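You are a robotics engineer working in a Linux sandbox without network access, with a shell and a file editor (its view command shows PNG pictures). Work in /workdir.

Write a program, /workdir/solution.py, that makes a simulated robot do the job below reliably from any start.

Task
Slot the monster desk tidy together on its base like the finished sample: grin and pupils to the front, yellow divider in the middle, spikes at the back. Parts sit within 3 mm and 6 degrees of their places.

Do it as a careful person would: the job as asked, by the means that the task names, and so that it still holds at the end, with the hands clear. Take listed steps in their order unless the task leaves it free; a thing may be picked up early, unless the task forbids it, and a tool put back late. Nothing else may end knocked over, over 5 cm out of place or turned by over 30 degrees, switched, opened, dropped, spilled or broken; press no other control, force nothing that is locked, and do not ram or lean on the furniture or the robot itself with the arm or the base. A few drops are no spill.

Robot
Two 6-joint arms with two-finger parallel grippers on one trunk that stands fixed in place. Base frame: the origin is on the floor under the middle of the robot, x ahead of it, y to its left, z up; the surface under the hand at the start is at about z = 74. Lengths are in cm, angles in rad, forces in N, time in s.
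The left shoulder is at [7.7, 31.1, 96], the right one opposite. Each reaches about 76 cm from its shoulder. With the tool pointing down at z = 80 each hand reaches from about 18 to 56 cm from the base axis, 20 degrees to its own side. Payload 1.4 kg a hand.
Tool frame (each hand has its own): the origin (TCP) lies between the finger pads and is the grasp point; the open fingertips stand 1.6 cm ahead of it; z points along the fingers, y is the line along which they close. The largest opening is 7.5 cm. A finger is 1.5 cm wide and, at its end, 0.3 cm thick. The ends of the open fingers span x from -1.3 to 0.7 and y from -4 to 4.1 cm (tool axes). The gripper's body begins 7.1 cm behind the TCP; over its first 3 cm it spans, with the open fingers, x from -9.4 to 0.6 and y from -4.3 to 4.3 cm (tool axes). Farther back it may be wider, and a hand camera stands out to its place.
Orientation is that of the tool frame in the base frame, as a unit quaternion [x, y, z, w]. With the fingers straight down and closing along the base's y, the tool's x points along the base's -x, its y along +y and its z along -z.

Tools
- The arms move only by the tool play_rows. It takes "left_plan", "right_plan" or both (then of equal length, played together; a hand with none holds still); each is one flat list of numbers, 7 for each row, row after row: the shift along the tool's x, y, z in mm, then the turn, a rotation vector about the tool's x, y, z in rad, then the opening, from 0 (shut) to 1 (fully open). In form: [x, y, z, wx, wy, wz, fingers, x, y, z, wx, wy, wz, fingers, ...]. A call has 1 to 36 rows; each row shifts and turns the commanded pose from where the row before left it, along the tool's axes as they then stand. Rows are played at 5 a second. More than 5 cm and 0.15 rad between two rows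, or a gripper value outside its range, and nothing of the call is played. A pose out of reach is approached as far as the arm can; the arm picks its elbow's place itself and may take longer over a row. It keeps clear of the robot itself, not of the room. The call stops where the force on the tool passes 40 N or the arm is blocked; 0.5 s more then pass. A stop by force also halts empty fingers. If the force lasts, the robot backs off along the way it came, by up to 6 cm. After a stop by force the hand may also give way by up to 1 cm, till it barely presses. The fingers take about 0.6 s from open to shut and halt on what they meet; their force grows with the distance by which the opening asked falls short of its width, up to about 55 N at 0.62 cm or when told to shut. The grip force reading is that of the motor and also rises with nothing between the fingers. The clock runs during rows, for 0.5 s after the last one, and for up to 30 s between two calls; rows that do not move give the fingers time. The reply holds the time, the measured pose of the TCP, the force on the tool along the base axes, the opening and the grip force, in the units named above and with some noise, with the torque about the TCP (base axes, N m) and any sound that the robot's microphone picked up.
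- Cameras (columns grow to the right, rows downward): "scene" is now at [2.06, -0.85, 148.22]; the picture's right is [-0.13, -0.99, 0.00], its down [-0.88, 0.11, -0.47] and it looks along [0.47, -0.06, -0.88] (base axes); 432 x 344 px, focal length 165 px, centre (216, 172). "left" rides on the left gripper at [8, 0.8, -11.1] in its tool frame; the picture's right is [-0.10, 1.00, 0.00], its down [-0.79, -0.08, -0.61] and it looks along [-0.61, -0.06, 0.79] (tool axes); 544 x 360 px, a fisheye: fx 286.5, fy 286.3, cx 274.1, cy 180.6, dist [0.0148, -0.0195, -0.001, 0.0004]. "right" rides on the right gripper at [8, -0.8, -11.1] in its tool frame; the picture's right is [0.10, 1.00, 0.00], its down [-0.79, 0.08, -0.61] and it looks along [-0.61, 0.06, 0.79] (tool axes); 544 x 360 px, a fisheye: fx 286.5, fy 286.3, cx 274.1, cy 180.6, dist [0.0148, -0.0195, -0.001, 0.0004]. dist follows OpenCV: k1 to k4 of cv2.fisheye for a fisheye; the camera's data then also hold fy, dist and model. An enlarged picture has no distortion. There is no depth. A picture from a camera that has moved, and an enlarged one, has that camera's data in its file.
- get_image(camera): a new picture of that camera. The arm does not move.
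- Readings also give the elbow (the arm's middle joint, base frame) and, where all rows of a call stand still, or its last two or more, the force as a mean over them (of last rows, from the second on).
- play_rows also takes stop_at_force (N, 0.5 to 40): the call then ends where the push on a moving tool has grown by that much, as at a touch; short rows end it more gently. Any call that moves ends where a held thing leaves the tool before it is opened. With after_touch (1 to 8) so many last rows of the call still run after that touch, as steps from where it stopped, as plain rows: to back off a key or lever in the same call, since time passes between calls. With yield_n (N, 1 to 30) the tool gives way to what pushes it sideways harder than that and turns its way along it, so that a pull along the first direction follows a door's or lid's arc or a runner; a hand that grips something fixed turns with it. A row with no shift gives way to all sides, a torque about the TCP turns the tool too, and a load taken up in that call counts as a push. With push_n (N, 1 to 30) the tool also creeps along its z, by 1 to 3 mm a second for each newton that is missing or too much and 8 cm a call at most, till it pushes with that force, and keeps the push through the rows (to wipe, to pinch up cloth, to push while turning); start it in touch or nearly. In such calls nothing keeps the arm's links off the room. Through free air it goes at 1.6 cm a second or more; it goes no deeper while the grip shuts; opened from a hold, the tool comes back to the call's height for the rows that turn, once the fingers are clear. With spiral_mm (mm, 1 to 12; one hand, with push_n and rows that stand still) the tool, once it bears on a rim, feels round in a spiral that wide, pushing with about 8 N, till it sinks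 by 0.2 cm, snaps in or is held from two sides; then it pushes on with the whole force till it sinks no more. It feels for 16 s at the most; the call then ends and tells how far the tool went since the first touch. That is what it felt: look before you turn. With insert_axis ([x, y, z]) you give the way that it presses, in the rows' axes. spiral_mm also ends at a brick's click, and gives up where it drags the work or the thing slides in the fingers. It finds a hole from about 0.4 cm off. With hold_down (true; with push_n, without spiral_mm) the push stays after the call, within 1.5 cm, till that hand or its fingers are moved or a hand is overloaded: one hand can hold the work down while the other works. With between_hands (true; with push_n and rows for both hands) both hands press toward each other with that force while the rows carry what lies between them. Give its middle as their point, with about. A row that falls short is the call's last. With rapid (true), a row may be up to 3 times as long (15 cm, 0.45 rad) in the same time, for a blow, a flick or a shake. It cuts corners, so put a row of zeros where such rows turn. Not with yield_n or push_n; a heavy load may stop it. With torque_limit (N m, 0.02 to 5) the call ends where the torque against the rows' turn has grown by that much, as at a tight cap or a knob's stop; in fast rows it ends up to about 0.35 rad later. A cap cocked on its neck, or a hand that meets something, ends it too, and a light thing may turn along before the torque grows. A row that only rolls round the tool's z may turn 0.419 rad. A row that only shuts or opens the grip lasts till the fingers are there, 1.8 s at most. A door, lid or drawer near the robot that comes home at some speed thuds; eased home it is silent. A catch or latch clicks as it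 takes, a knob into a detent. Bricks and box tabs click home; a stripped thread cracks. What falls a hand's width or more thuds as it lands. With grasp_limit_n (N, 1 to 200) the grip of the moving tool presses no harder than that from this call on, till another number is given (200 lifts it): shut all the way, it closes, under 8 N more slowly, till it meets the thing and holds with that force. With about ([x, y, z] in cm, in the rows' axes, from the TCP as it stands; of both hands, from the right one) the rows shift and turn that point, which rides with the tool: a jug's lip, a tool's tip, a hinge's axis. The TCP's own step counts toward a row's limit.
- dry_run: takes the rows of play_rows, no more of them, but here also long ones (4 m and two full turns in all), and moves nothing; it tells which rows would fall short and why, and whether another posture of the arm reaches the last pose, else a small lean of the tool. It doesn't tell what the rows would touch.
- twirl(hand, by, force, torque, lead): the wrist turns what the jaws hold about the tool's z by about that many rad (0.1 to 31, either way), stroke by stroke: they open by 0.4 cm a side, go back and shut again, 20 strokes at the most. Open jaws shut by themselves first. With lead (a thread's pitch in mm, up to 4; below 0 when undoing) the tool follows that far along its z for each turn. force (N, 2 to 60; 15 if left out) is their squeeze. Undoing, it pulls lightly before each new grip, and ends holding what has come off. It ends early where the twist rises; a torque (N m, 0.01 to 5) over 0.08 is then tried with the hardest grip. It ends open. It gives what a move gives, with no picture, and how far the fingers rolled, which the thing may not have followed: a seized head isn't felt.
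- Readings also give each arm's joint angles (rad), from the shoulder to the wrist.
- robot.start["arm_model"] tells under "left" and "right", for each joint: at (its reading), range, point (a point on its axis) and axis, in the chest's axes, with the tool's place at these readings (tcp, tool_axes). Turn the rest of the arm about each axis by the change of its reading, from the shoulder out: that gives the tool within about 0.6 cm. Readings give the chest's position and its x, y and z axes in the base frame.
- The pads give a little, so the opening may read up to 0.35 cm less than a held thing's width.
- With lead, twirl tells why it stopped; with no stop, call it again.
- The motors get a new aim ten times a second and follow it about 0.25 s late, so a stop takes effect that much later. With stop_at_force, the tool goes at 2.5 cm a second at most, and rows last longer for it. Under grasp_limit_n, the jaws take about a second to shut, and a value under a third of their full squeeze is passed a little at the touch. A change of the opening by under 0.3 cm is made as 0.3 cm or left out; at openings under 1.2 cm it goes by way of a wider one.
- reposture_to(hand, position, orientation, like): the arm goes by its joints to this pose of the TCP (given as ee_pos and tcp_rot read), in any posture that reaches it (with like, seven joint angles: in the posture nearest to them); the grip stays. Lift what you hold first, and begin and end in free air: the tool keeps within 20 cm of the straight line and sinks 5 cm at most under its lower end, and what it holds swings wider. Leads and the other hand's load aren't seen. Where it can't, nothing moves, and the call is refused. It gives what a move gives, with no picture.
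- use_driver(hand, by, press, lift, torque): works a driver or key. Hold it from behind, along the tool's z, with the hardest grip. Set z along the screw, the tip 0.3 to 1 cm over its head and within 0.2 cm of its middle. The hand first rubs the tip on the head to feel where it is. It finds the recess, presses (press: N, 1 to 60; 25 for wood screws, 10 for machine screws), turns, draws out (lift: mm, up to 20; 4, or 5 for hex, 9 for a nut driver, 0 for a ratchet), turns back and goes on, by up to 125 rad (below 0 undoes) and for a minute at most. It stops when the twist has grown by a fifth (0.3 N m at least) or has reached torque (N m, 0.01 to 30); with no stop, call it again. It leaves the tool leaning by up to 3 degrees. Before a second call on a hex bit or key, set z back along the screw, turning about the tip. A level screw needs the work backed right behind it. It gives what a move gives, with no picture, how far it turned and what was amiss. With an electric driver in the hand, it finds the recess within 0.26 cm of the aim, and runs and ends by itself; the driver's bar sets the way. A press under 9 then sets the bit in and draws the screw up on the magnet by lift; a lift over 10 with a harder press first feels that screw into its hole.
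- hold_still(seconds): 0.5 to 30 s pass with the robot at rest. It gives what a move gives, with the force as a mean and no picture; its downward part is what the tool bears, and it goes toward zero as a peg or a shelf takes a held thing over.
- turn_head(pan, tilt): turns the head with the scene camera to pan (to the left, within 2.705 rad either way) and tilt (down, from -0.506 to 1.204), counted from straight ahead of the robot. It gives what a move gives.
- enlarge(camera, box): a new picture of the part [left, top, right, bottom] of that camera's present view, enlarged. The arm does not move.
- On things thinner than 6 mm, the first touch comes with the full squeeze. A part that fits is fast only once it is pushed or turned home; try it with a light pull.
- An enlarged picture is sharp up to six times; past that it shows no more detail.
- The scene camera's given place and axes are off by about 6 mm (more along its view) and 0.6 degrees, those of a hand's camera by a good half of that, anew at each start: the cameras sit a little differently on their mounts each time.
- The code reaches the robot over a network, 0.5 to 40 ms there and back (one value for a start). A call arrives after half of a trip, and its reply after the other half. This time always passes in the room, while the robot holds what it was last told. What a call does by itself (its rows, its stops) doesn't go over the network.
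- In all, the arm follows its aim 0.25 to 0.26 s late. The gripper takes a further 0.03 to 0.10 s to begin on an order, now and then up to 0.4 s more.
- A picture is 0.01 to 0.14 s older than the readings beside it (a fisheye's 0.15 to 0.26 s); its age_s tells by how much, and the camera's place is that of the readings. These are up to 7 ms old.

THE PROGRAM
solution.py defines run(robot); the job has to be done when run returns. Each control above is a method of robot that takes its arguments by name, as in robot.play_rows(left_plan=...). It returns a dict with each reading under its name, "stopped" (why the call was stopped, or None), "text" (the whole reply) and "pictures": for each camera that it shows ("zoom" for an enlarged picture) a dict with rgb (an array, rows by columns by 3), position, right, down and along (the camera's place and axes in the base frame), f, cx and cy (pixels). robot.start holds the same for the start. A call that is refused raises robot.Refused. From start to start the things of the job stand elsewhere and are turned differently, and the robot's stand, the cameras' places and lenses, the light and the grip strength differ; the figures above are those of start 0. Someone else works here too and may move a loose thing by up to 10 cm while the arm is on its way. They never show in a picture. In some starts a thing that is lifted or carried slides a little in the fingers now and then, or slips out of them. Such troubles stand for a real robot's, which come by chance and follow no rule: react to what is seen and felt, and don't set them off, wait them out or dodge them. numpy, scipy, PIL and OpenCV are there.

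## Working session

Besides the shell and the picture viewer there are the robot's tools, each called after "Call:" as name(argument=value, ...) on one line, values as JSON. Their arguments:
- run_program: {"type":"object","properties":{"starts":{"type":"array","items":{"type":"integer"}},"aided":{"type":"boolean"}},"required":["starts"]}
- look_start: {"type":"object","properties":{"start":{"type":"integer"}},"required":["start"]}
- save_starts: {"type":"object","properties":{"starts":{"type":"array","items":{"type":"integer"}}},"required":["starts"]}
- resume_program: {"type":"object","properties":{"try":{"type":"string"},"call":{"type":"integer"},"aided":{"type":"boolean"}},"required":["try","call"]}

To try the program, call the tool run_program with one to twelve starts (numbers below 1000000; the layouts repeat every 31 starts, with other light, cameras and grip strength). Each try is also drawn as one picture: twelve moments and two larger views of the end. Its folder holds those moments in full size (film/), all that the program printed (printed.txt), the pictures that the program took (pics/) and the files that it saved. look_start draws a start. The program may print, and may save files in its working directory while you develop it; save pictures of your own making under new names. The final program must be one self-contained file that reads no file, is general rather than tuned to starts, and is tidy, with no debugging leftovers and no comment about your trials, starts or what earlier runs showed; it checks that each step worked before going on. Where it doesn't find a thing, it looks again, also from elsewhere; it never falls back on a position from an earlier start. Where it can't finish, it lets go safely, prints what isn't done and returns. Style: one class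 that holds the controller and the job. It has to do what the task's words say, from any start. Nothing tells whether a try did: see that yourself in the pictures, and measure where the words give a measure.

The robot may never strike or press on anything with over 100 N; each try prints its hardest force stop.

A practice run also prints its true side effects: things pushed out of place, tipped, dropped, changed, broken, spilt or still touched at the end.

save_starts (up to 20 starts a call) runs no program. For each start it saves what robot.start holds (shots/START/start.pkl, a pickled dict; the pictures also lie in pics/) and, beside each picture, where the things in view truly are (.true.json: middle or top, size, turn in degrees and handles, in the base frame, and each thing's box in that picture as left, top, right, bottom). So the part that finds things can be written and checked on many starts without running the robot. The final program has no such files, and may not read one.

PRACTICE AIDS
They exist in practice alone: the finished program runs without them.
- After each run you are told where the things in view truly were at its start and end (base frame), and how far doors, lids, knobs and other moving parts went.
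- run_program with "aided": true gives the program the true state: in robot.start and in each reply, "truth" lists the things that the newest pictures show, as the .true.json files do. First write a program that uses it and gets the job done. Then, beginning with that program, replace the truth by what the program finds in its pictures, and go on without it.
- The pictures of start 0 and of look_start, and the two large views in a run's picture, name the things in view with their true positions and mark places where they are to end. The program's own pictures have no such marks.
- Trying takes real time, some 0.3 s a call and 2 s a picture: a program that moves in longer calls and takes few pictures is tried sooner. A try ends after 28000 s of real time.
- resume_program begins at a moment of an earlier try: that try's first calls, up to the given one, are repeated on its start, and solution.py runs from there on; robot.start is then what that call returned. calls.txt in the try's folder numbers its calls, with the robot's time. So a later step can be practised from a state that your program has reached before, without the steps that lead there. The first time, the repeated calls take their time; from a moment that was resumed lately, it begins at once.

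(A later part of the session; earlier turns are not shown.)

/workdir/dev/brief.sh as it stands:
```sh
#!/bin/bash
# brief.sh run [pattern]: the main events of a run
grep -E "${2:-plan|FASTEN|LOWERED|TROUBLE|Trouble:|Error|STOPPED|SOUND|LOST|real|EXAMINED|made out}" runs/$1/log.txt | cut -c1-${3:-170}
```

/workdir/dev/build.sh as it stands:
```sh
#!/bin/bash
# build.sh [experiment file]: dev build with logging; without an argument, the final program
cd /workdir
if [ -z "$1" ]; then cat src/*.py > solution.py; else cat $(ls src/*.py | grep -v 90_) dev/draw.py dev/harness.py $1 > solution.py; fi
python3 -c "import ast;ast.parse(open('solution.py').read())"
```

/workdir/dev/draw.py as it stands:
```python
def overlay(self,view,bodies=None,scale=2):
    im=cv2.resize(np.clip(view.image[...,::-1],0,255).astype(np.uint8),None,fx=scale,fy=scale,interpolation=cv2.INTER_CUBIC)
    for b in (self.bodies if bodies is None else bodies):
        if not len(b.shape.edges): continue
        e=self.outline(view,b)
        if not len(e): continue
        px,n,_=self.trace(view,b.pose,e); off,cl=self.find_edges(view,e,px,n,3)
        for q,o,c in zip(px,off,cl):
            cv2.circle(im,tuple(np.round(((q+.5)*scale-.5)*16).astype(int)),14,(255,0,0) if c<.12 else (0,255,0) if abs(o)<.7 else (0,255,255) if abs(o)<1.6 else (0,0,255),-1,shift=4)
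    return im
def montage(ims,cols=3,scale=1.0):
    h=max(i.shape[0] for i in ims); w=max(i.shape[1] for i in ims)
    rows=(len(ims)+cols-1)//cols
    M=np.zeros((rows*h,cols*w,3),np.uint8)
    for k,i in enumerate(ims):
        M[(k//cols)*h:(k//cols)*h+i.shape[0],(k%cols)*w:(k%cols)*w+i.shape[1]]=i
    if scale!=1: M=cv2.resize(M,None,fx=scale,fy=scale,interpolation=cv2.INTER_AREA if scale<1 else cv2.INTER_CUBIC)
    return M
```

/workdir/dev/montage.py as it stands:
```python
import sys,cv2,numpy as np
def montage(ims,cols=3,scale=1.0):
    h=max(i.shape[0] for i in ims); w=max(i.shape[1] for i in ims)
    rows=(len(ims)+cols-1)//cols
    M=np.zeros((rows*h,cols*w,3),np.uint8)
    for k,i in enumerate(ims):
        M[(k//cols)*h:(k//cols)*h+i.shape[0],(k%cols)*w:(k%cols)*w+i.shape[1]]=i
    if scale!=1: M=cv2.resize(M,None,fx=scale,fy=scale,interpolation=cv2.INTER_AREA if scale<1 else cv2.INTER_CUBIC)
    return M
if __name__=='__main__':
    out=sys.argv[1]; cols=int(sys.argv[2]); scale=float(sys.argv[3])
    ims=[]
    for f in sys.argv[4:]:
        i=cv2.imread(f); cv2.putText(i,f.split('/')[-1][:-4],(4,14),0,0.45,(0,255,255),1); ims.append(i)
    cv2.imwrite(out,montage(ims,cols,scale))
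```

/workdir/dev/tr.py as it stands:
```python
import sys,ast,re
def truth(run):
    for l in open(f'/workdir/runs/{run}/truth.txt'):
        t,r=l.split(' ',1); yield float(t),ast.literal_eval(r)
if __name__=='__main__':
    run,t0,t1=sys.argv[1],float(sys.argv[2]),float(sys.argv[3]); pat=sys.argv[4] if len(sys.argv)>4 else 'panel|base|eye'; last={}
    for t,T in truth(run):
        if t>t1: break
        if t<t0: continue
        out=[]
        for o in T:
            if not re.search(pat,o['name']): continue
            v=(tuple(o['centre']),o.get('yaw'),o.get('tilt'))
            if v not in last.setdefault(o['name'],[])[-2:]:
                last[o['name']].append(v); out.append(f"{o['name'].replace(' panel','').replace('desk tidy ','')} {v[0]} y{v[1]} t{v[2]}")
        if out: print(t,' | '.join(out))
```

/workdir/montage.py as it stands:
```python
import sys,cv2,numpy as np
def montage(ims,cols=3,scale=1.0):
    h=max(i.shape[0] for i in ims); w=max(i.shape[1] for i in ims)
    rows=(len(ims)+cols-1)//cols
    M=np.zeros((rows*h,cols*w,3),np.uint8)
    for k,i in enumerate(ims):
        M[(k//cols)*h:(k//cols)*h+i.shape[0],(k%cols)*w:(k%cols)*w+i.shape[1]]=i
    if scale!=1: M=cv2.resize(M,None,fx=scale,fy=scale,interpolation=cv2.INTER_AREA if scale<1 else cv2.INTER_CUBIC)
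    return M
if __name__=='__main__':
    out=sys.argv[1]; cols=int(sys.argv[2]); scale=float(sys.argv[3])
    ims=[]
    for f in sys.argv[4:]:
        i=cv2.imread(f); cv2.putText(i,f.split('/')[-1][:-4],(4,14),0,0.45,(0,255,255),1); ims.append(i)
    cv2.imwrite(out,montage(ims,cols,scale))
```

Call:
run_program(starts=[110,152,146,97,2001,2002,2003,2004], aided=true)

```text
start 110: the program ran to its end; ended at 1036 s after 679 calls; force stops 0; side effects: none; picture: runs/046_start110/film.png
truly, at the start (base frame, cm): side panel middle [44.5, 24.5, 79.2], turned -90.0 degrees; side panel middle [44.5, 39.0, 79.2], turned -90.0 degrees; spiked panel middle [57.0, 40.0, 80.9], turned -90.0 degrees; divider panel middle [60.5, 24.5, 78.9], turned -90.0 degrees; face panel middle [46.0, -10.5, 79.5], turned -90.0 degrees; wooden eye middle [57.7, -6.8, 76.4], turned -107.0 degrees; wooden eye middle [45.4, -36.4, 74.8], turned 39.0 degrees; desk tidy base middle [50.5, 7.0, 75.6], turned -90.0 degrees; desk tidy project board middle [49.5, 7.0, 75.4], turned -90.0 degrees; finished desk tidy middle [58.3, -25.5, 81.6], turned -90.0 degrees
truly, at the end (base frame, cm): side panel middle [50.7, 2.2, 79.9], turned 0.0 degrees; side panel middle [50.7, 12.2, 79.9], turned -180.0 degrees; spiked panel middle [54.7, 7.2, 82.3], turned 90.0 degrees; divider panel middle [50.7, 7.2, 80.3], turned -90.0 degrees; face panel middle [46.6, 7.1, 80.9], turned -90.0 degrees; wooden eye middle [59.3, -0.9, 76.4], turned 73.0 degrees; wooden eye middle [46.7, 9.7, 85.8], turned -90.0 degrees; red jumper middle [53.3, -59.9, 76.7], its own corners (two of the hem, then the upper outer ends) [[54.2, -50.6, 74.5], [58.5, -71.1, 74.2], [52.2, -62.0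, 74.1], [51.0, -60.7, 74.1]], the middle of its top edge [60.5, -62.4, 74.2], 15% lying open
Setback: the side slipped out of the left hand.
Setback: the divider slipped out of the left hand.
Setback: the left hand was stopped on its way.
Setback: the left hand cannot reach its goal.
Setback: the left hand was stopped on its way.
Setback: the left hand was stopped on its way.
Setback: the left hand was stopped on its way.
Setback: the left hand was stopped on its way.
Setback: the left hand was stopped on its way.
Setback: the eye slipped out of the left hand.
Setback: no eye can be brought to its place.
Setback: no eye can be brought to its place.
Not done: right eye.

start 152: the program ran to its end; ended at 1230 s after 725 calls; force stops 0; side effects: none; picture: runs/046_start152/film.png
truly, at the start (base frame, cm): side panel middle [44.5, 19.5, 79.2], turned -90.0 degrees; side panel middle [44.5, 34.0, 79.2], turned -90.0 degrees; spiked panel middle [57.0, 35.0, 80.9], turned -90.0 degrees; divider panel middle [60.5, 19.5, 78.9], turned -90.0 degrees; face panel middle [46.0, -15.5, 79.5], turned -90.0 degrees; wooden eye middle [53.8, -18.2, 76.4], turned -96.0 degrees; wooden eye middle [57.8, -8.9, 76.4], turned 105.0 degrees; finished desk tidy middle [58.3, -30.5, 81.6], turned -90.0 degrees; red jumper middle [53.3, -64.9, 76.7], its own corners (two of the hem, then the upper outer ends) [[54.2, -55.6, 74.5], [58.6, -76.1, 74.2], [52.3, -67.0, 74.1], [51.1, -65.7, 74.1]], the middle of its top edge [60.5, -67.3, 74.2], 15% lying open
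truly, at the end (base frame, cm): side panel middle [50.6, -3.0, 79.9], turned 0.0 degrees; side panel middle [50.6, 7.0, 79.9], turned 180.0 degrees; spiked panel middle [54.7, 2.1, 82.3], turned 90.0 degrees; divider panel middle [50.6, 2.0, 80.3], turned 90.0 degrees; face panel middle [46.6, 2.1, 80.9], turned -90.0 degrees; wooden eye middle [46.6, 4.7, 85.8], turned -90.0 degrees; wooden eye middle [46.6, -0.5, 85.8], turned -91.0 degrees
truly, parts that move: second right window handle turns from 0 (shut) to 90 (open) degrees: 0 at the start, 0 to 0 on the way, 0 at the end
Setback: the divider slipped out of the left hand.
Setback: the spiked slipped out of the left hand.
Setback: the face slipped out of the right hand.
Setback: the eye slipped out of the right hand.
The desk tidy is complete.

start 146: the program ran to its end; ended at 2603 s after 1278 calls; force stops 0; side effects: dt eye on the floor; picture: runs/046_start146/film.png
truly, at the start (base frame, cm): side panel middle [49.5, 14.5, 79.2], turned -90.0 degrees; side panel middle [49.5, 29.0, 79.2], turned -90.0 degrees; spiked panel middle [62.0, 30.0, 80.9], turned -90.0 degrees; divider panel middle [65.5, 14.5, 78.9], turned -90.0 degrees; face panel middle [51.0, -20.5, 79.5], turned -90.0 degrees; wooden eye middle [38.8, -1.0, 76.4], turned 139.0 degrees; wooden eye middle [45.7, -13.9, 76.4], turned 171.0 degrees; finished desk tidy middle [63.3, -35.5, 81.6], turned -90.0 degrees; red jumper middle [58.3, -69.9, 76.7], its own corners (two of the hem, then the upper outer ends) [[59.2, -60.6, 74.5], [63.5, -81.1, 74.2], [57.2, -72.0, 74.1], [56.0, -70.7, 74.1]], the middle of its top edge [65.5, -72.4, 74.2], 15% lying open
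truly, at the end (base frame, cm): side panel middle [52.9, -8.0, 79.9], turned 179.0 degrees; side panel middle [53.1, 2.0, 79.9], turned -1.0 degrees; spiked panel middle [57.0, -3.1, 82.3], turned -91.0 degrees; divider panel middle [53.0, -3.0, 80.3], turned 89.0 degrees; face panel middle [49.0, -2.9, 80.9], turned -91.0 degrees; wooden eye middle [59.5, 55.1, 0.8], turned -164.0 degrees; wooden eye middle [49.1, -0.3, 85.8], turned -92.0 degrees
truly, parts that move: second right window handle turns from 0 (shut) to 90 (open) degrees: 0 at the start, 0 to 0 on the way, 0 at the end
Setback: the divider slipped out of the left hand.
Setback: the spiked slipped out of the left hand.
Setback: the face slipped out of the right hand.
Setback: the eye slipped out of the right hand.
Setback: no eye can be brought to its place.
Setback: no eye can be brought to its place.
Setback: no eye can be brought to its place.
Setback: no eye can be brought to its place.
Setback: no eye can be brought to its place.
Setback: no eye can be brought to its place.
Setback: no eye can be brought to its place.
Setback: no eye can be brought to its place.
Not done: right eye.

start 97: the program ran to its end; ended at 1295 s after 865 calls; force stops 0; side effects: dt face on the floor; picture: runs/046_start97/film.png
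truly, at the start (base frame, cm): side panel middle [44.5, 29.5, 79.2], turned -90.0 degrees; side panel middle [44.5, 44.0, 79.2], turned -90.0 degrees; spiked panel middle [57.0, 45.0, 80.9], turned -90.0 degrees; divider panel middle [60.5, 29.5, 78.9], turned -90.0 degrees; face panel middle [46.0, -5.5, 79.5], turned -90.0 degrees; wooden eye middle [38.5, -35.7, 75.5], turned 82.0 degrees; wooden eye middle [50.9, -5.1, 76.4], turned -131.0 degrees; red jumper middle [53.3, -54.9, 76.7], its own corners (two of the hem, then the upper outer ends) [[54.2, -45.6, 74.5], [58.6, -66.1, 74.2], [52.2, -57.0, 74.1], [51.1, -55.7, 74.1]], the middle of its top edge [60.5, -57.3, 74.2], 15% lying open; finished desk tidy middle [58.3, -20.5, 81.6], turned -90.0 degrees
truly, at the end (base frame, cm): side panel middle [33.2, 26.3, 79.2], turned 164.0 degrees; side panel middle [36.3, 35.8, 79.2], turned 164.0 degrees; spiked panel middle [38.6, 30.0, 81.6], turned 72.0 degrees; divider panel middle [34.7, 31.1, 79.6], turned 72.0 degrees; face panel middle [5.7, 35.8, 0.3], turned -32.0 degrees; wooden eye middle [38.5, -35.7, 75.5], turned 82.0 degrees; wooden eye middle [38.1, 43.5, 76.4], turned -117.0 degrees; red jumper middle [53.3, -54.9, 76.7], its own corners (two of the hem, then the upper outer ends) [[54.2, -45.6, 74.5], [58.6, -66.1, 74.2], [52.2, -57.0, 74.1], [51.1, -55.7, 74.1]], the middle of its top edge [60.5, -57.3, 74.2], 15% lying open; desk tidy base middle [49.3, 19.1, 75.6], turned -88.0 degrees
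Setback: the left hand was stopped on its way.
Setback: the left hand has no free way.
Setback: the spiked slipped out of the left hand.
Setback: the face slipped out of the left hand.
Setback: the eye slipped out of the left hand.
Setback: what should bear the eye is out of place.
Setback: what should bear the eye is out of place.
Setback: the base is not to be seen.
Setback: the base is not to be seen.
Setback: the base is not to be seen.
Setback: the base is not to be seen.
Setback: the base is not to be seen.
Not done: face, left eye, right eye.

start 2001: the program ran to its end; ended at 1361 s after 792 calls; force stops 0; side effects: none; picture: runs/046_start2001/film.png
truly, at the start (base frame, cm): side panel middle [44.5, 24.5, 79.2], turned -90.0 degrees; side panel middle [44.5, 39.0, 79.2], turned -90.0 degrees; spiked panel middle [57.0, 40.0, 80.9], turned -90.0 degrees; divider panel middle [60.5, 24.5, 78.9], turned -90.0 degrees; face panel middle [46.0, -10.5, 79.5], turned -90.0 degrees; wooden eye middle [57.7, -6.8, 76.4], turned -107.0 degrees; wooden eye middle [45.4, -36.4, 74.8], turned 39.0 degrees; red jumper middle [53.3, -59.9, 76.7], its own corners (two of the hem, then the upper outer ends) [[54.2, -50.6, 74.5], [58.5, -71.1, 74.2], [52.2, -62.0, 74.1], [51.0, -60.7, 74.1]], the middle of its top edge [60.5, -62.4, 74.2], 15% lying open; finished desk tidy middle [58.3, -25.5, 81.6], turned -90.0 degrees
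truly, at the end (base frame, cm): side panel middle [50.7, 2.3, 79.9], turned -180.0 degrees; side panel middle [50.7, 12.3, 79.9], turned -180.0 degrees; spiked panel middle [54.7, 7.3, 82.3], turned 90.0 degrees; divider panel middle [50.7, 7.3, 80.3], turned -90.0 degrees; face panel middle [46.7, 7.3, 80.9], turned -90.0 degrees; wooden eye middle [59.4, -1.4, 75.7], turned 126.0 degrees; wooden eye middle [46.7, 9.9, 85.8], turned -90.0 degrees; red jumper middle [53.3, -59.9, 76.7], its own corners (two of the hem, then the upper outer ends) [[54.2, -50.6, 74.5], [58.5, -71.1, 74.2], [52.2, -62.0, 74.1], [51.0, -60.7, 74.1]], the middle of its top edge [60.5, -62.4, 74.2], 15% lying open
Setback: the side slipped out of the left hand.
Setback: the eye slipped out of the left hand.
Setback: the divider slipped out of the left hand.
Setback: the spiked slipped out of the left hand.
Setback: the eye slipped out of the right hand.
Setback: no eye can be brought to its place.
Setback: no eye can be brought to its place.
Setback: no eye can be brought to its place.
Setback: no eye can be brought to its place.
Setback: no eye can be brought to its place.
Setback: no eye can be brought to its place.
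Setback: no eye can be brought to its place.
Not done: right eye.

start 2002: the program ran to its end; ended at 1076 s after 636 calls; force stops 0; side effects: none; picture: runs/046_start2002/film.png
truly, at the start (base frame, cm): side panel middle [39.5, 14.5, 79.2], turned -90.0 degrees; side panel middle [39.5, 29.0, 79.2], turned -90.0 degrees; spiked panel middle [52.0, 30.0, 80.9], turned -90.0 degrees; divider panel middle [55.5, 14.5, 78.9], turned -90.0 degrees; face panel middle [41.0, -20.5, 79.5], turned -90.0 degrees; wooden eye middle [25.6, -44.8, 74.8], turned 120.0 degrees; wooden eye middle [33.3, -13.3, 76.4], turned -123.0 degrees; desk tidy base middle [45.5, -3.0, 75.6], turned -90.0 degrees; desk tidy project board middle [44.5, -3.0, 75.4], turned -90.0 degrees; finished desk tidy middle [53.3, -35.5, 81.6], turned -90.0 degrees; red jumper middle [48.3, -69.9, 76.7], its own corners (two of the hem, then the upper outer ends) [[49.2, -60.6, 74.5], [53.6, -81.1, 74.2], [47.3, -72.0, 74.1], [46.1, -70.7, 74.1]], the middle of its top edge [55.5, -72.3, 74.2], 15% lying open
truly, at the end (base frame, cm): side panel middle [45.8, 2.2, 79.9], turned 180.0 degrees; side panel middle [45.8, -7.8, 79.9], turned 0.0 degrees; spiked panel middle [49.8, -2.8, 82.3], turned 90.0 degrees; divider panel middle [45.8, -2.8, 80.3], turned -90.0 degrees; face panel middle [41.8, -2.8, 80.9], turned -90.0 degrees; wooden eye middle [41.9, -5.4, 85.8], turned -90.0 degrees; wooden eye middle [41.9, -0.2, 85.8], turned -90.0 degrees; finished desk tidy middle [53.3, -35.5, 81.6], turned -90.0 degrees; red jumper middle [48.3, -69.9, 76.7], its own corners (two of the hem, then the upper outer ends) [[49.2, -60.6, 74.5], [53.6, -81.1, 74.2],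 [47.3, -72.0, 74.1], [46.1, -70.7, 74.1]], the middle of its top edge [55.5, -72.3, 74.2], 15% lying open
Setback: the side slipped out of the left hand.
Setback: the divider slipped out of the left hand.
Setback: the left hand was stopped on its way.
Setback: the eye slipped out of the right hand.
The desk tidy is complete.

start 2003: the program ran to its end; ended at 936 s after 629 calls; force stops 0; side effects: none; picture: runs/046_start2003/film.png
truly, at the start (base frame, cm): side panel middle [39.5, 19.5, 79.2], turned -90.0 degrees; side panel middle [39.5, 34.0, 79.2], turned -90.0 degrees; spiked panel middle [52.0, 35.0, 80.9], turned -90.0 degrees; divider panel middle [55.5, 19.5, 78.9], turned -90.0 degrees; face panel middle [41.0, -15.5, 79.5], turned -90.0 degrees; wooden eye middle [34.3, -24.2, 76.4], turned -80.0 degrees; wooden eye middle [29.3, -20.8, 76.4], turned 14.0 degrees; desk tidy base middle [45.5, 2.0, 75.6], turned -90.0 degrees; desk tidy project board middle [44.5, 2.0, 75.4], turned -90.0 degrees; finished desk tidy middle [53.3, -30.5, 81.6], turned -90.0 degrees
truly, at the end (base frame, cm): side panel middle [45.7, 7.1, 79.9], turned 0.0 degrees; side panel middle [45.7, -3.0, 80.0], turned 180.0 degrees; spiked panel middle [49.7, 2.1, 82.3], turned 90.0 degrees; divider panel middle [45.7, 2.1, 80.3], turned -90.0 degrees; face panel middle [41.7, 2.1, 80.9], turned -90.0 degrees; wooden eye middle [41.8, 4.7, 85.8], turned -90.0 degrees; wooden eye middle [41.7, -0.5, 85.8], turned -90.0 degrees; red jumper middle [48.3, -64.9, 76.7], its own corners (two of the hem, then the upper outer ends) [[49.2, -55.6, 74.5], [53.5, -76.1, 74.2], [47.2, -67.0, 74.1], [46.0, -65.7, 74.1]], the middle of its top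 edge [55.5, -67.4, 74.2], 15% lying open; finished desk tidy middle [53.3, -30.5, 81.6], turned -90.0 degrees
Setback: the side slipped out of the left hand.
Setback: the divider slipped out of the left hand.
Setback: the divider slipped out of the left hand.
Setback: the left hand was stopped on its way.
Setback: the eye slipped out of the right hand.
The desk tidy is complete.

start 2004: the program ran to its end; ended at 1414 s after 811 calls; force stops 0; side effects: none; picture: runs/046_start2004/film.png
truly, at the start (base frame, cm): side panel middle [44.5, 14.5, 79.2], turned -90.0 degrees; side panel middle [44.5, 29.0, 79.2], turned -90.0 degrees; spiked panel middle [57.0, 30.0, 80.9], turned -90.0 degrees; divider panel middle [60.5, 14.5, 78.9], turned -90.0 degrees; face panel middle [46.0, -20.5, 79.5], turned -90.0 degrees; wooden eye middle [36.6, -24.5, 76.4], turned 50.0 degrees; wooden eye middle [57.1, -23.2, 76.4], turned -16.0 degrees; finished desk tidy middle [58.3, -35.5, 81.6], turned -90.0 degrees; red jumper middle [53.3, -69.9, 76.7], its own corners (two of the hem, then the upper outer ends) [[54.2, -60.6, 74.5], [58.5, -81.1, 74.2], [52.2, -72.0, 74.1], [51.0, -70.7, 74.1]], the middle of its top edge [60.5, -72.4, 74.2], 15% lying open
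truly, at the end (base frame, cm): side panel middle [50.7, -7.9, 79.9], turned -180.0 degrees; side panel middle [50.7, 2.1, 79.9], turned -180.0 degrees; spiked panel middle [54.7, -2.9, 82.3], turned -90.0 degrees; divider panel middle [50.7, -2.9, 80.3], turned 90.0 degrees; face panel middle [46.7, -3.0, 80.9], turned -90.0 degrees; wooden eye middle [46.7, -0.4, 85.8], turned -90.0 degrees; wooden eye middle [46.8, -5.6, 85.8], turned -90.0 degrees
Setback: the side slipped out of the right hand.
Setback: the divider slipped out of the left hand.
Setback: no divider can be brought to its place.
Setback: no divider can be brought to its place.
Setback: the spiked slipped out of the left hand.
Setback: the right hand has no free way.
Setback: the right hand has no free way.
Setback: the right hand has no free way.
Setback: the eye slipped out of the right hand.
The desk tidy is complete.
```

```bash
cd /workdir; for d in runs/046_*; do echo "$d $(tail -1 $d/log.txt)"; done
```

```text
runs/046_start110 1035.8 #679 real 1132 cpu 236 MB 295
runs/046_start146 2603.1 #1278 real 2257 cpu 701 MB 288
runs/046_start152 1230.4 #725 real 1381 cpu 338 MB 279
runs/046_start2001 1361.4 #792 real 1464 cpu 389 MB 288
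runs/046_start2002 1075.5 #636 real 1164 cpu 249 MB 294
runs/046_start2003  935.6 #629 real 1042 cpu 209 MB 280
runs/046_start2004 1413.6 #811 real 1503 cpu 365 MB 289
runs/046_start97 1294.5 #865 real 1591 cpu 384 MB 287
```

```bash
cd /workdir; dev/build.sh; cmp solution.py bak/solution_044_8of8.py && echo same; dev/brief.sh 046_start97 "plan [dsfe]|TAKEN|TROUBLE|FASTEN|LOWERED|EXAM|STOPPED|SOUND|PUT|DROP|made" 150 | head -70
```

```text
same
  44.8 #18 made out eye 5 (array([ 38.3, -36.6,  75.5]), np.float64(0.96)) cpu 2.0
  50.5 #20 EXAMINED eye [ 38.6 -35.4  75.6] z [ 0.1   0.5  -0.86] y [ 0.99 -0.14  0.03] 
  54.3 #22 made out eye 9 None cpu 2.9
  59.4 #24 made out eye 11 None cpu 1.6
  73.6 #43 made out eye 15 None cpu 2.3
  79.6 #45 made out eye 17 (array([51.1, -4.7, 74.9]), np.float64(0.94)) cpu 2.1
  88.7 #47 EXAMINED eye [51.  -4.8 76.5] z [-0.   -0.01  1.  ] y [ 0.76 -0.66 -0.01] 
  88.7 #47 plan eye None [51.  -4.7 75. ] 0.89 left [ 0.    0.5  -0.87  0.   -0.67  2.47] w 3.4 lean 0 insert cpu 0.2
  88.7 #47 plan side None [44.6 30.  74.9] 0.02 left [-0.17  0.   -0.98  2.03  0.    7.6 ] w 0.6 lean 0 insert cpu 0.1
  88.7 #47 plan side None [44.6 44.6 74.9] 0.02 left [ 0.17  0.   -0.98 -2.03  0.    7.6 ] w 0.6 lean 0 insert cpu 0.0
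 113.4 #58 TAKEN left 0.53 35.2 rise 3.81
 141.2 #90 LOWERED -0.1mm F [-1.9, 0.2, 0.0] now [-1.1 -1.4  0.9  0.  -0.2 -0.2]
 145.8 #95 FASTEN side [-0.7 -0.4  0.1  0.2 -0.1  0. ]
 145.8 #95 plan eye None [51.  -4.8 75.1] 0.89 left [ 0.    0.5  -0.87  0.   -0.67  2.47] w 3.4 lean 0 insert cpu 0.1
 145.8 #95 plan side None [44.6 44.7 74.9] 0.00 left [ 0.   0.  -1.  -2.   0.   7.6] w 0.6 lean 0 insert cpu 0.0
 172.0 #109 TAKEN left 0.53 35.4 rise 3.14
 199.0 #136 LOWERED 0.1mm F [0.6, -1.1, 1.7] now [ 0.8  1.7  0.7 -0.2 -0.2  0.1]
 203.6 #141 FASTEN side [ 0.2  0.1  0.3 -0.   0.1  0.2]
 203.6 #141 plan eye None [51.  -4.7 75. ] 0.89 left [ 0.    0.5  -0.87  0.   -0.67  2.47] w 3.4 lean 0 insert cpu 0.1
 203.6 #141 plan divider None [60.6 30.1 74.9] 4.51 left [-0.34  0.   -0.94  0.07  0.    7.32] w 0.6 lean 10 insert cpu 1.2
 233.0 #156 DROPPED divider 3.3
 236.0 #158 TROUBLE the left hand was stopped on its way
 250.6 #169 plan divider left [17.1 37.2 91.6] 4.97 left [-0.34  0.   -0.94  0.07  0.    7.32] w 0.6 lean 10 insert cpu 1.0
 309.2 #228 LOWERED 0.1mm F [1.0, -0.7, 1.6] now [-0.9  0.2  1.4 -0.1  0.1 -0. ]
 313.8 #233 FASTEN divider [-0.6 -0.6  0.2 -0.4  0.1 -0.1]
 313.8 #233 plan eye None [51.  -4.7 75. ] 0.89 left [ 0.    0.5  -0.87  0.   -0.67  2.47] w 3.4 lean 0 insert cpu 0.1
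 313.8 #233 plan spiked None [57.1 45.6 74.9] 0.62 left [-0.5   0.   -0.87  0.1   0.    8.87] w 0.6 lean 0 insert cpu 0.1
 325.1 #236 TROUBLE the left hand has no free way
 349.2 #246 plan eye None [51.  -4.7 75. ] 1.89 left [ 0.    0.5  -0.87  0.   -0.4   1.99] w 3.4 lean 0 insert cpu 0.1
 349.2 #246 plan spiked None [57.  45.6 74.9] 1.40 left [-0.77  0.   -0.64  0.15  0.    8.83] w 0.6 lean 0 insert cpu 0.2
 367.4 #257 TAKEN left 0.55 37.1 rise 3.51
 372.2 #260 DROPPED spiked 8
 375.2 #262 TROUBLE the spiked slipped out of the left hand
 389.5 #281 made out spiked 104 (array([49.1, 45.6, 75.7]), np.float64(0.9)) cpu 8.4
 408.9 #285 EXAMINED spiked [55.  45.5 77.2] z [0.95 0.   0.3 ] y [ 0.3  -0.   -0.95] 
 408.9 #285 plan eye None [51.  -4.7 75. ] 2.10 left [-0.    0.61 -0.79  0.   -0.82  2.37] w 3.4 lean 0 insert cpu 0.1
 408.9 #285 plan spiked None [49.3 45.5 75.3] 8.55 left [ 0.    0.98  0.17  5.97 -1.48  1.62] w 1.3 lean 0 hand_over cpu 1.4
 428.1 #300 TAKEN left 1.17 35.4 rise 3.64
 470.7 #317 TAKEN right 0.55 34.5 rise 0.13
 470.7 #317 plan spiked right [36.5 -2.7 98.5] 1.92 right [ 0.94  0.   -0.34 -2.19  0.    8.77] w 0.6 lean 0 insert cpu 0.1
 523.6 #366 LOWERED -1.0mm F [-1.6, -0.4, -1.1] now [-0.5 -1.8 -0.2  0.2 -0.2  0.2]
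 528.2 #371 FASTEN spiked [ 0.9 -0.2 -1.3 -0.4 -1.2  0.2]
 528.2 #371 plan eye None [51.  -4.7 75. ] 0.89 left [ 0.    0.5  -0.87  0.   -0.67  2.47] w 3.4 lean 0 insert cpu 0.1
 528.2 #371 plan face None [46.1 -5.1 74.9] 0.29 left [ 0.5   0.   -0.87 -0.1   0.    6.87] w 0.6 lean 0 insert cpu 0.1
 560.9 #388 TAKEN left 0.53 35.7 rise 3.73
 563.8 #391 DROPPED face 5
 567.0 #393 TROUBLE the face slipped out of the left hand
 581.8 #404 EXAMINED eye [51.  -4.7 76.5] z [-0.01 -0.01  1.  ] y [ 0.76 -0.65  0.  ] FORGOTTEN
 598.2 #415 made out face 150 (array([46. , -5. , 74.9]), np.float64(0.96)) cpu 15.2
 632.2 #420 EXAMINED face [46.4 -4.9 79.5] z [ 0.08 -0.    1.  ] y [ 1.    0.   -0.08] 
 646.6 #431 made out eye 155 None cpu 1.7
 650.7 #433 made out eye 157 None cpu 1.5
 655.1 #435 made out eye 159 None cpu 1.6
 661.1 #437 made out eye 161 (array([51.1, -4.7, 74.9]), np.float64(1.0)) cpu 1.6
 666.4 #439 EXAMINED eye [51.  -4.7 76.4] z [-0. -0.  1.] y [ 0.74 -0.67  0.  ] 
 666.4 #439 plan eye None [51.  -4.7 74.9] 1.90 left [-0.    0.61 -0.79  0.   -0.82  2.37] w 3.4 lean 0 insert cpu 0.1
 666.4 #439 plan face None [46.  -4.9 74.9] 1.02 right [-0.77  0.   -0.64  0.15  0.    6.83] w 0.6 lean 0 insert cpu 0.1
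 688.2 #451 TAKEN right 0.53 35.6 rise 3.69
 733.3 #502 LOWERED -0.3mm F [-1.1, 0.3, -0.4] now [-1.8 -0.8  0.5  0.3  0.4  0.4]
 737.8 #507 FASTEN face [-0.6  0.5 -0.1  0.3  0.2  0.3]
 737.8 #507 plan eye None [ 38.4 -36.2  76.8] 11.62 right [-0.13  0.    0.99  0.12  0.    0.41] w 1.6 lean 0 set_down cpu 14.1
 737.8 #507 plan eye None [51.  -4.7 74.9] 0.89 left [ 0.    0.5  -0.87  0.   -0.67  2.47] w 3.4 lean 0 insert cpu 0.1
 785.1 #525 DROPPED eye 3
 788.8 #527 TROUBLE the eye slipped out of the left hand
 807.6 #546 made out eye 202 (array([49.9, -5.7, 76.4]), np.float64(0.84)) cpu 1.4
 813.6 #548 EXAMINED eye [50.9 -4.7 76.5] z [0.02 0.01 1.  ] y [-0.76  0.65  0.01] FORGOTTEN
 818.5 #550 made out eye 206 (array([ 34.2, -28.4,  75.2]), np.float64(0.68)) cpu 4.4
 827.4 #552 EXAMINED eye [ 34.2 -27.   75.7] z [-0.03  0.94  0.34] y [-0.99  0.   -0.1 ] FORGOTTEN
 832.0 #554 made out eye 209 None cpu 1.7
 836.6 #556 made out eye 211 (array([ 39.6, -36.3,  76.4]), np.float64(0.68)) cpu 1.4
```

```bash
cd /workdir; dev/brief.sh 046_start97 "plan [dsfe]|TAKEN|TROUBLE|FASTEN|LOWERED|EXAM|STOPPED|SOUND|PUT|DROP|made" 150 | tail -n +71 | grep -v "made out.*None" | head -50
```

```text
 842.1 #558 EXAMINED eye [ 38.6 -35.6  75.6] z [-0.7   0.48 -0.53] y [-0.46 -0.87 -0.17] FORGOTTEN
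 861.5 #563 made out eye 216 (array([28.1,  8.1, 75.2]), np.float64(1.0)) cpu 2.3
 868.9 #565 EXAMINED eye [28.1  9.5 75.7] z [-0.02  0.94  0.34] y [-1.   -0.01 -0.05] FORGOTTEN
 886.4 #569 made out eye 219 (array([50.1, -5.6, 76.3]), np.float64(1.0)) cpu 2.0
 895.8 #571 EXAMINED eye [50.8 -4.6 76.5] z [-0.02  0.01  1.  ] y [ 0.75 -0.66  0.02] 
 895.8 #571 plan eye None [ 38.4 -36.2  76.9] 12.50 right [-0.13  0.    0.99  0.12  0.    0.41] w 1.6 lean 0 set_down cpu 7.5
 895.8 #571 plan eye None [50.8 -4.7 75. ] 2.12 left [ 0.    0.5  -0.87  0.   -0.67  2.47] w 3.4 lean 0 insert cpu 0.1
 931.0 #585 TAKEN left 3.3 36.3 rise 3.65
 973.2 #618 LOWERED 10.8mm F [-0.9, -1.1, 1.6] now [-0.5 -0.5 11.  -0.3  0.  -0.1]
 999.1 #644 LOWERED 22.1mm F [-0.8, 0.7, 2.3] now [ 1.   3.9 23.4  1.5 -0.4  0.4]
1031.6 #677 LOWERED 7.6mm F [-3.1, 0.4, 4.6] now [ 1.9 -3.3  8.5 -9.8 -0.9 -0.3]
1072.7 #718 LOWERED 5.6mm F [-3.1, 0.9, 2.6] now [ 1.1 -0.5  6.6  1.7 -1.  -0.1]
1074.2 #722 TROUBLE what should bear the eye is out of place
1109.2 #737 EXAMINED divider [53.5 12.1 79.9] z [-0.01 -0.    1.  ] y [-1.   -0.01 -0.01] 
1119.6 #741 EXAMINED spiked [57.5 12.2 82.3] z [-0.  0.  1.] y [-1.   -0.01 -0.  ] 
1134.0 #745 EXAMINED face [49.5 12.2 80.9] z [-0.02  0.    1.  ] y [1.   0.01 0.02] 
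1144.9 #749 EXAMINED side [53.5  7.2 80. ] z [-0.  0.  1.] y [ 0. -1.  0.] 
1144.9 #749 FASTEN side [ 0.1 -1.3  0.1  0.2  0.2 -0.1]
1160.0 #753 EXAMINED side [53.5 17.2 80. ] z [-0.  0.  1.] y [-0.  1. -0.] 
1160.0 #753 FASTEN side [-0.   1.3  0.5 -0.  -0.2  0. ]
1160.0 #753 plan eye None [ 38.4 -36.2  76.9] 11.62 right [-0.13  0.    0.99  0.12  0.    0.41] w 1.6 lean 0 set_down cpu 9.0
1160.0 #753 plan eye left [18.2 38.  98.8] 0.85 left [-0.    0.79 -0.61  0.   -0.63  1.79] w 3.4 lean 0 insert cpu 0.0
1223.1 #799 LOWERED 15.0mm F [0.6, -0.1, 1.0] now [ 0.2  1.9 15.1  0.5 -0.1 -0.4]
1224.6 #803 TROUBLE what should bear the eye is out of place
1238.2 #806 SOUND heard: thud
1239.2 #814 TROUBLE the base is not to be seen
1243.6 #822 TROUBLE the base is not to be seen
1247.7 #830 TROUBLE the base is not to be seen
1252.0 #838 TROUBLE the base is not to be seen
1256.0 #846 TROUBLE the base is not to be seen
1256.0 #846 PUT AWAY eye
1279.7 #858 LOWERED -3.1mm F [0.0, 0.1, 2.3] now [-3.6  6.6 -1.4  1.6  0.9 -0.5]
1288.9 #864 EXAMINED eye [37.9 43.5 76.3] z [-0.03 -0.05  1.  ] y [ 0.86 -0.5  -0.  ] 
```

```bash
cd /workdir; awk '$1>=931 && $1<=1000' runs/046_start97/log.txt | sed -E 's/cam ([0-9.]+)mm ([0-9.]+)d/c\1/' | cut -c1-190 | head -70; python3 dev/tr.py 046_start97 930 1000 "eye|face|base" | head -30 | cut -c1-150
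```

```text
 931.0 #585     steer left 0.07/0.60
 931.0 #585 TAKEN left 3.3 36.3 rise 3.65
 931.0 #586     look 224 left c0.6 sam:265/0.77 eye*:72/0.97 d[ 0.1 -0.9  0.8 -0.7  0.1  0.2] 
 945.0 #589     look 225 right c2.6 sid:130/0.98 sid:130/0.95 div:125/0.91 bas:207/0.77 spi:158/0.78 fac:130/0.78 eye*:39/0.40 d[-0.  -0.2  0.9 -1.6 -0.  -0.1] 
 945.0 #590     look 226 left c0.7 sam:45/0.58 sid:83/0.95 sid:90/0.97 div:95/1.00 bas:94/0.88 spi:91/0.95 fac:321/0.97 eye:73/0.92  
 949.0 #592     look 227 right c0.3 sid:130/0.90 sid:130/0.95 div:125/0.94 bas:210/0.77 spi:155/0.88 fac:131/0.84 eye*:37/0.45 d[ 0.   0.6  0.1  0.  -0.  -0.1] 
 949.0 #592   off [ 0.5  2.4 34.5  0.3 -0.4  0.1] F [0.0, 0.5, 0.2] w 3.3
 951.6 #594     look 228 right c0.2 sid:130/0.94 sid:130/0.90 div:125/0.94 bas:209/0.78 spi:155/0.89 fac:131/0.84 eye*:11/0.53 d[-0.  -0.2  0.5 -0.1 -0.   0. ] 
 951.6 #595     look 229 left c1.0 sam:35/0.51 sid:83/0.96 sid:79/0.92 div:72/1.00 bas:165/0.94 spi:68/0.93 fac:321/0.97 eye:73/0.88  
 951.6 #595   off [-1.7  0.4 23.   0.2  0.4  0.3] F [0.1, 0.3, 0.3] w 3.3
 954.4 #597     look 230 right c0.1 sid:130/0.93 sid:130/0.88 div:125/0.92 bas:209/0.77 spi:155/0.88 fac:131/0.79 eye*:25/0.72 d[-0.1 -0.3  7.8 -4.5 -0.   0.1] 
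 954.4 #598     look 231 left c0.4 sam:92/0.85 sid:83/0.96 sid:76/0.95 div:89/0.75 bas:165/0.92 spi:58/0.97 fac:321/0.95 eye:72/0.18  
 954.4 #598   off [-0.5  0.7 28.2 -4.1  0.2  0.1] F [0.2, 1.2, 0.1] w 3.3
 957.9 #600     look 232 right c0.1 sid:130/0.93 sid:127/0.84 div:125/0.85 bas:209/0.76 spi:155/0.69 fac:113/0.83 eye*:17/0.76 d[ 0.  -0.3 -0.2 -3.7  0.  -0.1] 
 957.9 #601     look 233 left c0.3 sam:108/0.85 sid:83/0.99 sid:65/0.94 div:57/0.95 bas:166/0.92 spi:54/1.00 fac:316/0.84 eye:71/0.11  
 957.9 #601   off [-0.2 -1.5 14.  -4.2 -0.  -0. ] F [1.3, 0.2, -0.2] w 3.3
 960.1 #603     look 234 right c0.1 sid:130/0.94 sid:127/0.82 div:125/0.90 bas:209/0.77 spi:155/0.79 fac:112/0.68 eye*:15/0.87 d[-0.  -0.1  0.7 -1.6 -0.  -0.1] 
 960.1 #604     look 235 left c0.3 sam:152/0.87 sid:83/0.99 sid:67/0.97 div:58/0.88 bas:166/0.95 spi:50/0.98 fac:315/0.90 eye:55/0.18  
 960.1 #604   off [-0.  -0.9 12.8 -2.  -0.2  0.1] F [0.9, -0.2, 1.4] w 3.3
 962.2 #606     look 236 right c0.1 sid:130/0.96 sid:125/0.82 div:125/0.86 bas:209/0.74 spi:154/0.64 fac:112/0.73 eye*:16/0.81 d[-0.  -0.2  0.5 -1.  -0.  -0.1] 
 962.2 #607     look 237 left c0.2 sam:174/0.92 sid:82/0.94 sid:70/1.00 div:53/0.75 bas:166/0.87 spi:47/0.98 fac:317/0.93 eye:55/0.09  
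 962.2 #607   off [-0.  -0.8 13.  -1.   0.2 -0.5] F [-0.3, 0.2, 1.3] w 3.3
 964.5 #609     look 238 right c0.1 sid:131/0.98 sid:123/0.76 div:125/0.92 bas:209/0.75 spi:154/0.67 fac:111/0.71 eye*:15/0.87 d[-0.  -0.2  0.4 -0.7 -0.  -0.1] 
 964.5 #610     look 239 left c0.2 sam:175/0.94 sid:79/0.97 sid:72/1.00 div:51/0.73 bas:160/0.86 spi:47/0.98 fac:316/0.92 eye:56/0.11  
 964.5 #610   off [ 0.1 -0.9 12.7 -0.5  0.  -0.4] F [-2.4, 0.9, 2.8] w 3.3
 966.8 #612     look 240 right c0.1 sid:131/0.94 sid:123/0.76 div:125/0.94 bas:212/0.74 spi:156/0.72 fac:112/0.72 eye*:15/0.93 d[-0.  -0.   0.2 -0.5 -0.  -0.1] 
 966.8 #613     look 241 left c0.3 sam:182/0.93 sid:77/0.96 sid:73/0.97 div:57/0.60 bas:159/0.84 spi:46/0.98 fac:316/0.92 eye:56/0.07  
 966.8 #613   off [ 0.3 -1.1 12.7 -0.4 -0.  -0.4] F [-1.9, -1.0, 2.2] w 3.3
 969.5 #615     look 242 right c0.1 sid:131/0.96 sid:122/0.77 div:125/0.95 bas:211/0.74 spi:157/0.77 fac:111/0.72 eye*:13/1.00 d[ 0.  -0.1  0.  -0.4  0.  -0. ] 
 969.5 #615   off [-0.2 -0.8 11.8  0.   0.  -0. ] F [-3.0, 0.0, 4.5] w 3.3
 971.4 #617     look 243 right c0.0 sid:131/0.96 sid:120/0.77 div:125/0.94 bas:212/0.77 spi:158/0.78 fac:112/0.75 eye*:15/0.93 d[ 0.   0.3  0.2 -0.4 -0.  -0. ] 
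 971.4 #617   off [-0.  -0.5 10.8 -0.2  0.  -0.1] F [-2.7, 1.1, 4.3] w 3.3
 973.2 #618 LOWERED 10.8mm F [-0.9, -1.1, 1.6] now [-0.5 -0.5 11.  -0.3  0.  -0.1]
 974.8 #620     look 244 left c0.4 sam:37/0.70 sid:83/0.99 sid:83/0.96 div:83/0.90 bas:97/0.88 spi:54/0.93 fac*:325/0.89 eye:55/0.16 d[-0.8 -1.1  0.   0.  -0.  -0.1] 
 974.8 #621     look 245 left c0.2 sam:158/0.85 sid:83/0.99 sid:83/0.96 div:83/0.89 bas:108/0.92 spi:54/0.94 fac:325/0.88 eye:55/0.13  
 974.8 #622     look 246 right c0.3 sid:131/0.91 sid:130/0.95 div:125/0.92 bas:210/0.76 spi:154/0.73 fac:130/0.72 eye*:14/0.79 d[ 0.1 -0.4 -0.2 -0.2 -0.  -0. ] 
 978.2 #624     look 247 right c0.1 sid:131/0.92 sid:130/0.93 div:125/0.94 bas:211/0.77 spi:154/0.73 fac:132/0.73 eye*:13/0.77 d[-0.  -0.2  0.4 -0.3 -0.  -0. ] 
 978.2 #625     look 248 left c0.4 sam:165/0.92 sid:83/0.99 sid:83/0.99 div:75/0.80 bas:79/0.82 spi:68/0.96 fac:325/0.89 eye:55/0.11  
 978.2 #625   off [ 0.   1.8 26.2  0.1 -0.3  0. ] F [0.4, -0.6, -0.6] w 3.3
 980.4 #627     look 249 right c0.1 sid:131/0.90 sid:128/0.94 div:125/0.94 bas:211/0.77 spi:154/0.73 fac:126/0.80 eye*:10/0.70 d[-0.  -0.7  0.2 -0.3 -0.  -0. ] 
 980.4 #628     look 250 left c0.4 sam:178/0.90 sid:82/0.94 sid:82/0.98 div:67/0.81 bas:92/0.91 spi:60/0.88 fac:325/0.95 eye:55/0.15  
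 980.4 #628   off [-0.2  1.4 23.   0.3 -0.3  0. ] F [-1.5, 1.0, 1.0] w 3.3
 982.4 #630     look 251 right c0.2 sid:131/0.89 sid:127/0.72 div:125/0.92 bas:211/0.74 spi:154/0.31 fac:127/0.67 eye*:14/0.71 d[ 0.   1.   0.1 -0.3 -0.  -0. ] 
 982.4 #631     look 252 left c0.9 sam:164/0.91 sid:83/0.93 sid:82/0.98 div:66/0.83 bas:77/0.83 spi:63/1.00 fac:325/0.93 eye:54/0.09  
 982.4 #631   off [ 0.4  3.3 22.9  1.1 -0.2  0.2] F [-2.7, 1.1, 1.1] w 3.3
 985.3 #633     look 253 right c0.1 sid:131/0.93 sid:127/0.73 div:125/0.95 bas:212/0.74 spi:156/0.38 fac:130/0.70 eye*:14/0.64 d[ 0.  -0.1 -0.1 -0.2  0.  -0. ] 
 985.3 #634     look 254 left c0.3 sam:180/0.91 sid:83/0.93 sid:82/0.98 div:66/0.88 bas:78/0.78 spi:63/1.00 fac:325/0.91 eye:56/0.12  
 985.3 #634   off [ 0.5  3.1 22.7  1.  -0.2  0.3] F [-1.2, 0.4, 3.6] w 3.3
 987.9 #636     look 255 right c0.1 sid:131/0.94 sid:126/0.74 div:125/0.92 bas:212/0.74 spi:156/0.49 fac:130/0.72 eye*:26/0.53 d[ 0.   0.5 -0.4 -0.1  0.  -0. ] 
 987.9 #637     look 256 left c0.3 sam:180/0.93 sid:83/0.93 sid:82/0.98 div:66/0.89 bas:78/0.81 spi:64/0.97 fac:325/0.95 eye:56/0.11  
 987.9 #637   off [ 0.6  3.3 22.4  0.8 -0.2  0.2] F [-1.4, 0.1, 3.7] w 3.3
 991.4 #639     look 257 right c0.1 sid:131/0.94 sid:126/0.74 div:125/0.95 bas:212/0.73 spi:158/0.53 fac:128/0.75 eye*:14/0.50 d[ 0.   0.1  0.  -0.2 -0.  -0. ] 
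 991.4 #640     look 258 left c0.7 sam:167/0.92 sid:83/0.95 sid:82/0.99 div:66/0.88 bas:78/0.78 spi:60/0.90 fac:325/0.89 eye:55/0.09  
 991.4 #640   off [ 0.8  3.3 22.   0.8 -0.3  0. ] F [-0.9, 0.7, 4.7] w 3.3
 994.9 #642     look 259 right c0.1 sid:131/0.94 sid:126/0.73 div:125/0.95 bas:212/0.74 spi:157/0.58 fac:130/0.72 eye*:22/0.54 d[ 0.  -0.1  0.1 -0.   0.  -0. ] 
 994.9 #643     look 260 left c0.1 sam:176/0.94 sid:79/0.97 sid:82/0.99 div:65/0.88 bas:77/0.77 spi:64/0.86 fac:325/0.89 eye:56/0.09  
 994.9 #643   off [ 1.   3.1 22.1  1.1 -0.5  0.1] F [-1.1, -0.1, 7.2] w 3.3
 999.1 #644 LOWERED 22.1mm F [-0.8, 0.7, 2.3] now [ 1.   3.9 23.4  1.5 -0.4  0.4]
931.0 face (46.7, 12.1, 80.9) y-90.0 t0 | wooden eye (38.5, -35.7, 75.5) y82.0 t148 | wooden eye (50.8, -5.1, 80.2) y-132.0 t0 | base (50.6, 12.1, 75.
938.8 wooden eye (46.5, 14.6, 90.9) y-90.0 t1
945.0 wooden eye (38.5, -35.7, 75.5) y82.0 t148 | wooden eye (46.5, 14.7, 90.8) y-90.0 t1
949.0 wooden eye (46.8, 14.7, 89.2) y-89.0 t1
949.0 wooden eye (38.5, -35.7, 75.5) y82.0 t148
951.6 wooden eye (46.6, 14.9, 88.1) y-89.0 t1
954.4 wooden eye (46.7, 14.7, 87.8) y-89.0 t1
954.4 wooden eye (38.5, -35.7, 75.5) y82.0 t148
957.9 face (46.6, 12.1, 80.9) y-89.0 t1 | wooden eye (46.4, 14.7, 86.4) y-89.0 t3
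960.1 face (46.7, 12.1, 80.9) y-89.0 t0 | wooden eye (46.5, 14.7, 86.2) y-89.0 t7
960.1 wooden eye (38.5, -35.7, 75.5) y82.0 t148
962.2 face (46.7, 12.1, 80.9) y-90.0 t0 | wooden eye (46.5, 14.7, 86.2) y-90.0 t9
964.5 wooden eye (46.5, 14.6, 86.1) y-90.0 t9
964.5 wooden eye (38.5, -35.7, 75.5) y82.0 t148
966.8 face (46.7, 12.0, 80.9) y-90.0 t0 | wooden eye (46.6, 14.6, 86.1) y-90.0 t9 | base (50.6, 12.0, 75.6) y-90.0 t0
969.5 face (46.8, 12.0, 80.9) y-90.0 t0 | wooden eye (46.6, 14.6, 86.1) y-89.0 t9 | base (50.7, 12.0, 75.6) y-90.0 t0
969.5 wooden eye (38.5, -35.7, 75.5) y82.0 t148
971.4 wooden eye (46.7, 14.6, 86.0) y-90.0 t7
974.8 face (46.7, 12.1, 80.9) y-90.0 t1 | wooden eye (46.4, 14.7, 87.4) y-90.0 t6
974.8 wooden eye (38.5, -35.7, 75.5) y82.0 t148
974.8 wooden eye (46.4, 14.7, 87.5) y-90.0 t6
978.2 wooden eye (46.8, 14.7, 87.4) y-89.0 t8
978.2 wooden eye (38.5, -35.7, 75.5) y82.0 t148
980.4 face (46.7, 12.1, 80.9) y-90.0 t0 | wooden eye (46.8, 14.7, 87.1) y-89.0 t8
980.4 wooden eye (46.9, 14.7, 87.1) y-89.0 t8
982.4 face (46.8, 12.1, 80.9) y-90.0 t1 | wooden eye (38.5, -35.7, 75.5) y82.0 t148 | wooden eye (47.0, 14.6, 87.1) y-89.0 t9
999.1 wooden eye (47.1, 14.6, 87.1) y-89.0 t10
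```

```bash
cd /workdir; cd runs/046_start97; python3 ../../montage.py ../../v/m.png 3 0.75 o225.jpg o226.jpg o228.jpg o230.jpg o231.jpg o236.jpg; cd ../..; python3 dev/tr.py 046_start97 1000 1240 "eye|face" | sed -E 's/wooden eye \(38.5, -35.7, 75.5\) y82.0 t148//' | grep -E "eye|face" | awk 'NR%2==0' | head -40 | cut -c1-130
```

```text
1004.4 wooden eye (46.9, 14.5, 88.1) y-89.0 t9
1007.9 face (46.8, 12.1, 80.9) y-90.0 t1 | wooden eye (46.7, 14.5, 86.9) y-89.0 t9
1013.4 face (47.2, 11.9, 80.9) y-90.0 t1 | wooden eye (47.1, 14.5, 86.8) y-89.0 t10
1020.4 wooden eye (47.1, 14.5, 86.3) y-89.0 t10
1024.3 face (47.7, 11.8, 80.9) y-89.0 t1 | wooden eye (47.7, 14.4, 85.8) y-89.0 t4
1028.4 wooden eye (47.8, 14.4, 85.8) y-89.0 t3
1033.1 face (47.7, 11.9, 80.9) y-89.0 t1 | wooden eye (47.6, 14.6, 86.7) y-89.0 t2
1037.4 face (47.9, 11.9, 80.9) y-90.0 t1 | wooden eye (47.9, 14.7, 87.0) y-89.0 t12
1042.9 face (48.4, 11.8, 80.9) y-90.0 t1 | wooden eye (48.4, 14.5, 87.0) y-89.0 t13
1045.9 face (48.6, 11.8, 80.9) y-90.0 t1 | wooden eye (48.6, 14.4, 87.1) y-89.0 t13
1052.0 wooden eye (48.6, 14.4, 87.0) y-90.0 t13
1055.4 face (48.6, 11.8, 80.9) y-91.0 t1
1060.5 face (48.4, 12.0, 80.9) y-90.0 t2 | wooden eye (48.1, 14.6, 86.3) y-90.0 t9
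1063.7 face (49.5, 11.7, 80.9) y-90.0 t0 | wooden eye (49.3, 14.3, 86.1) y-90.0 t10
1067.8 wooden eye (49.4, 14.3, 86.0) y-90.0 t8
1072.7 face (49.6, 11.7, 80.9) y-90.0 t0 | wooden eye (49.5, 14.3, 85.9) y-90.0 t6
1082.2 wooden eye (49.2, 14.5, 86.9) y-90.0 t5
1090.2  | wooden eye (19.5, 37.7, 99.5) y-91.0 t50
1184.7 wooden eye (50.2, 14.4, 90.6) y-90.0 t4
1194.5 wooden eye (50.3, 14.4, 88.7) y-90.0 t4
1199.1 wooden eye (49.4, 14.1, 87.0) y-90.0 t5
1203.7 wooden eye (49.4, 14.4, 86.4) y-89.0 t5
1209.5 face (49.4, 11.8, 80.9) y-90.0 t0 | wooden eye (49.5, 14.4, 86.2) y-88.0 t4
1213.3 wooden eye (49.4, 14.4, 86.1) y-88.0 t5
1217.9 wooden eye (49.5, 14.4, 86.0) y-88.0 t5
1224.6 face (48.8, 12.0, 82.1) y-87.0 t1 | wooden eye (48.8, 14.6, 87.1) y-88.0 t8
1233.2 face (48.8, 12.0, 82.7) y-87.0 t1 |  | wooden eye (48.8, 14.6, 87.8) y-88.0 t8
```

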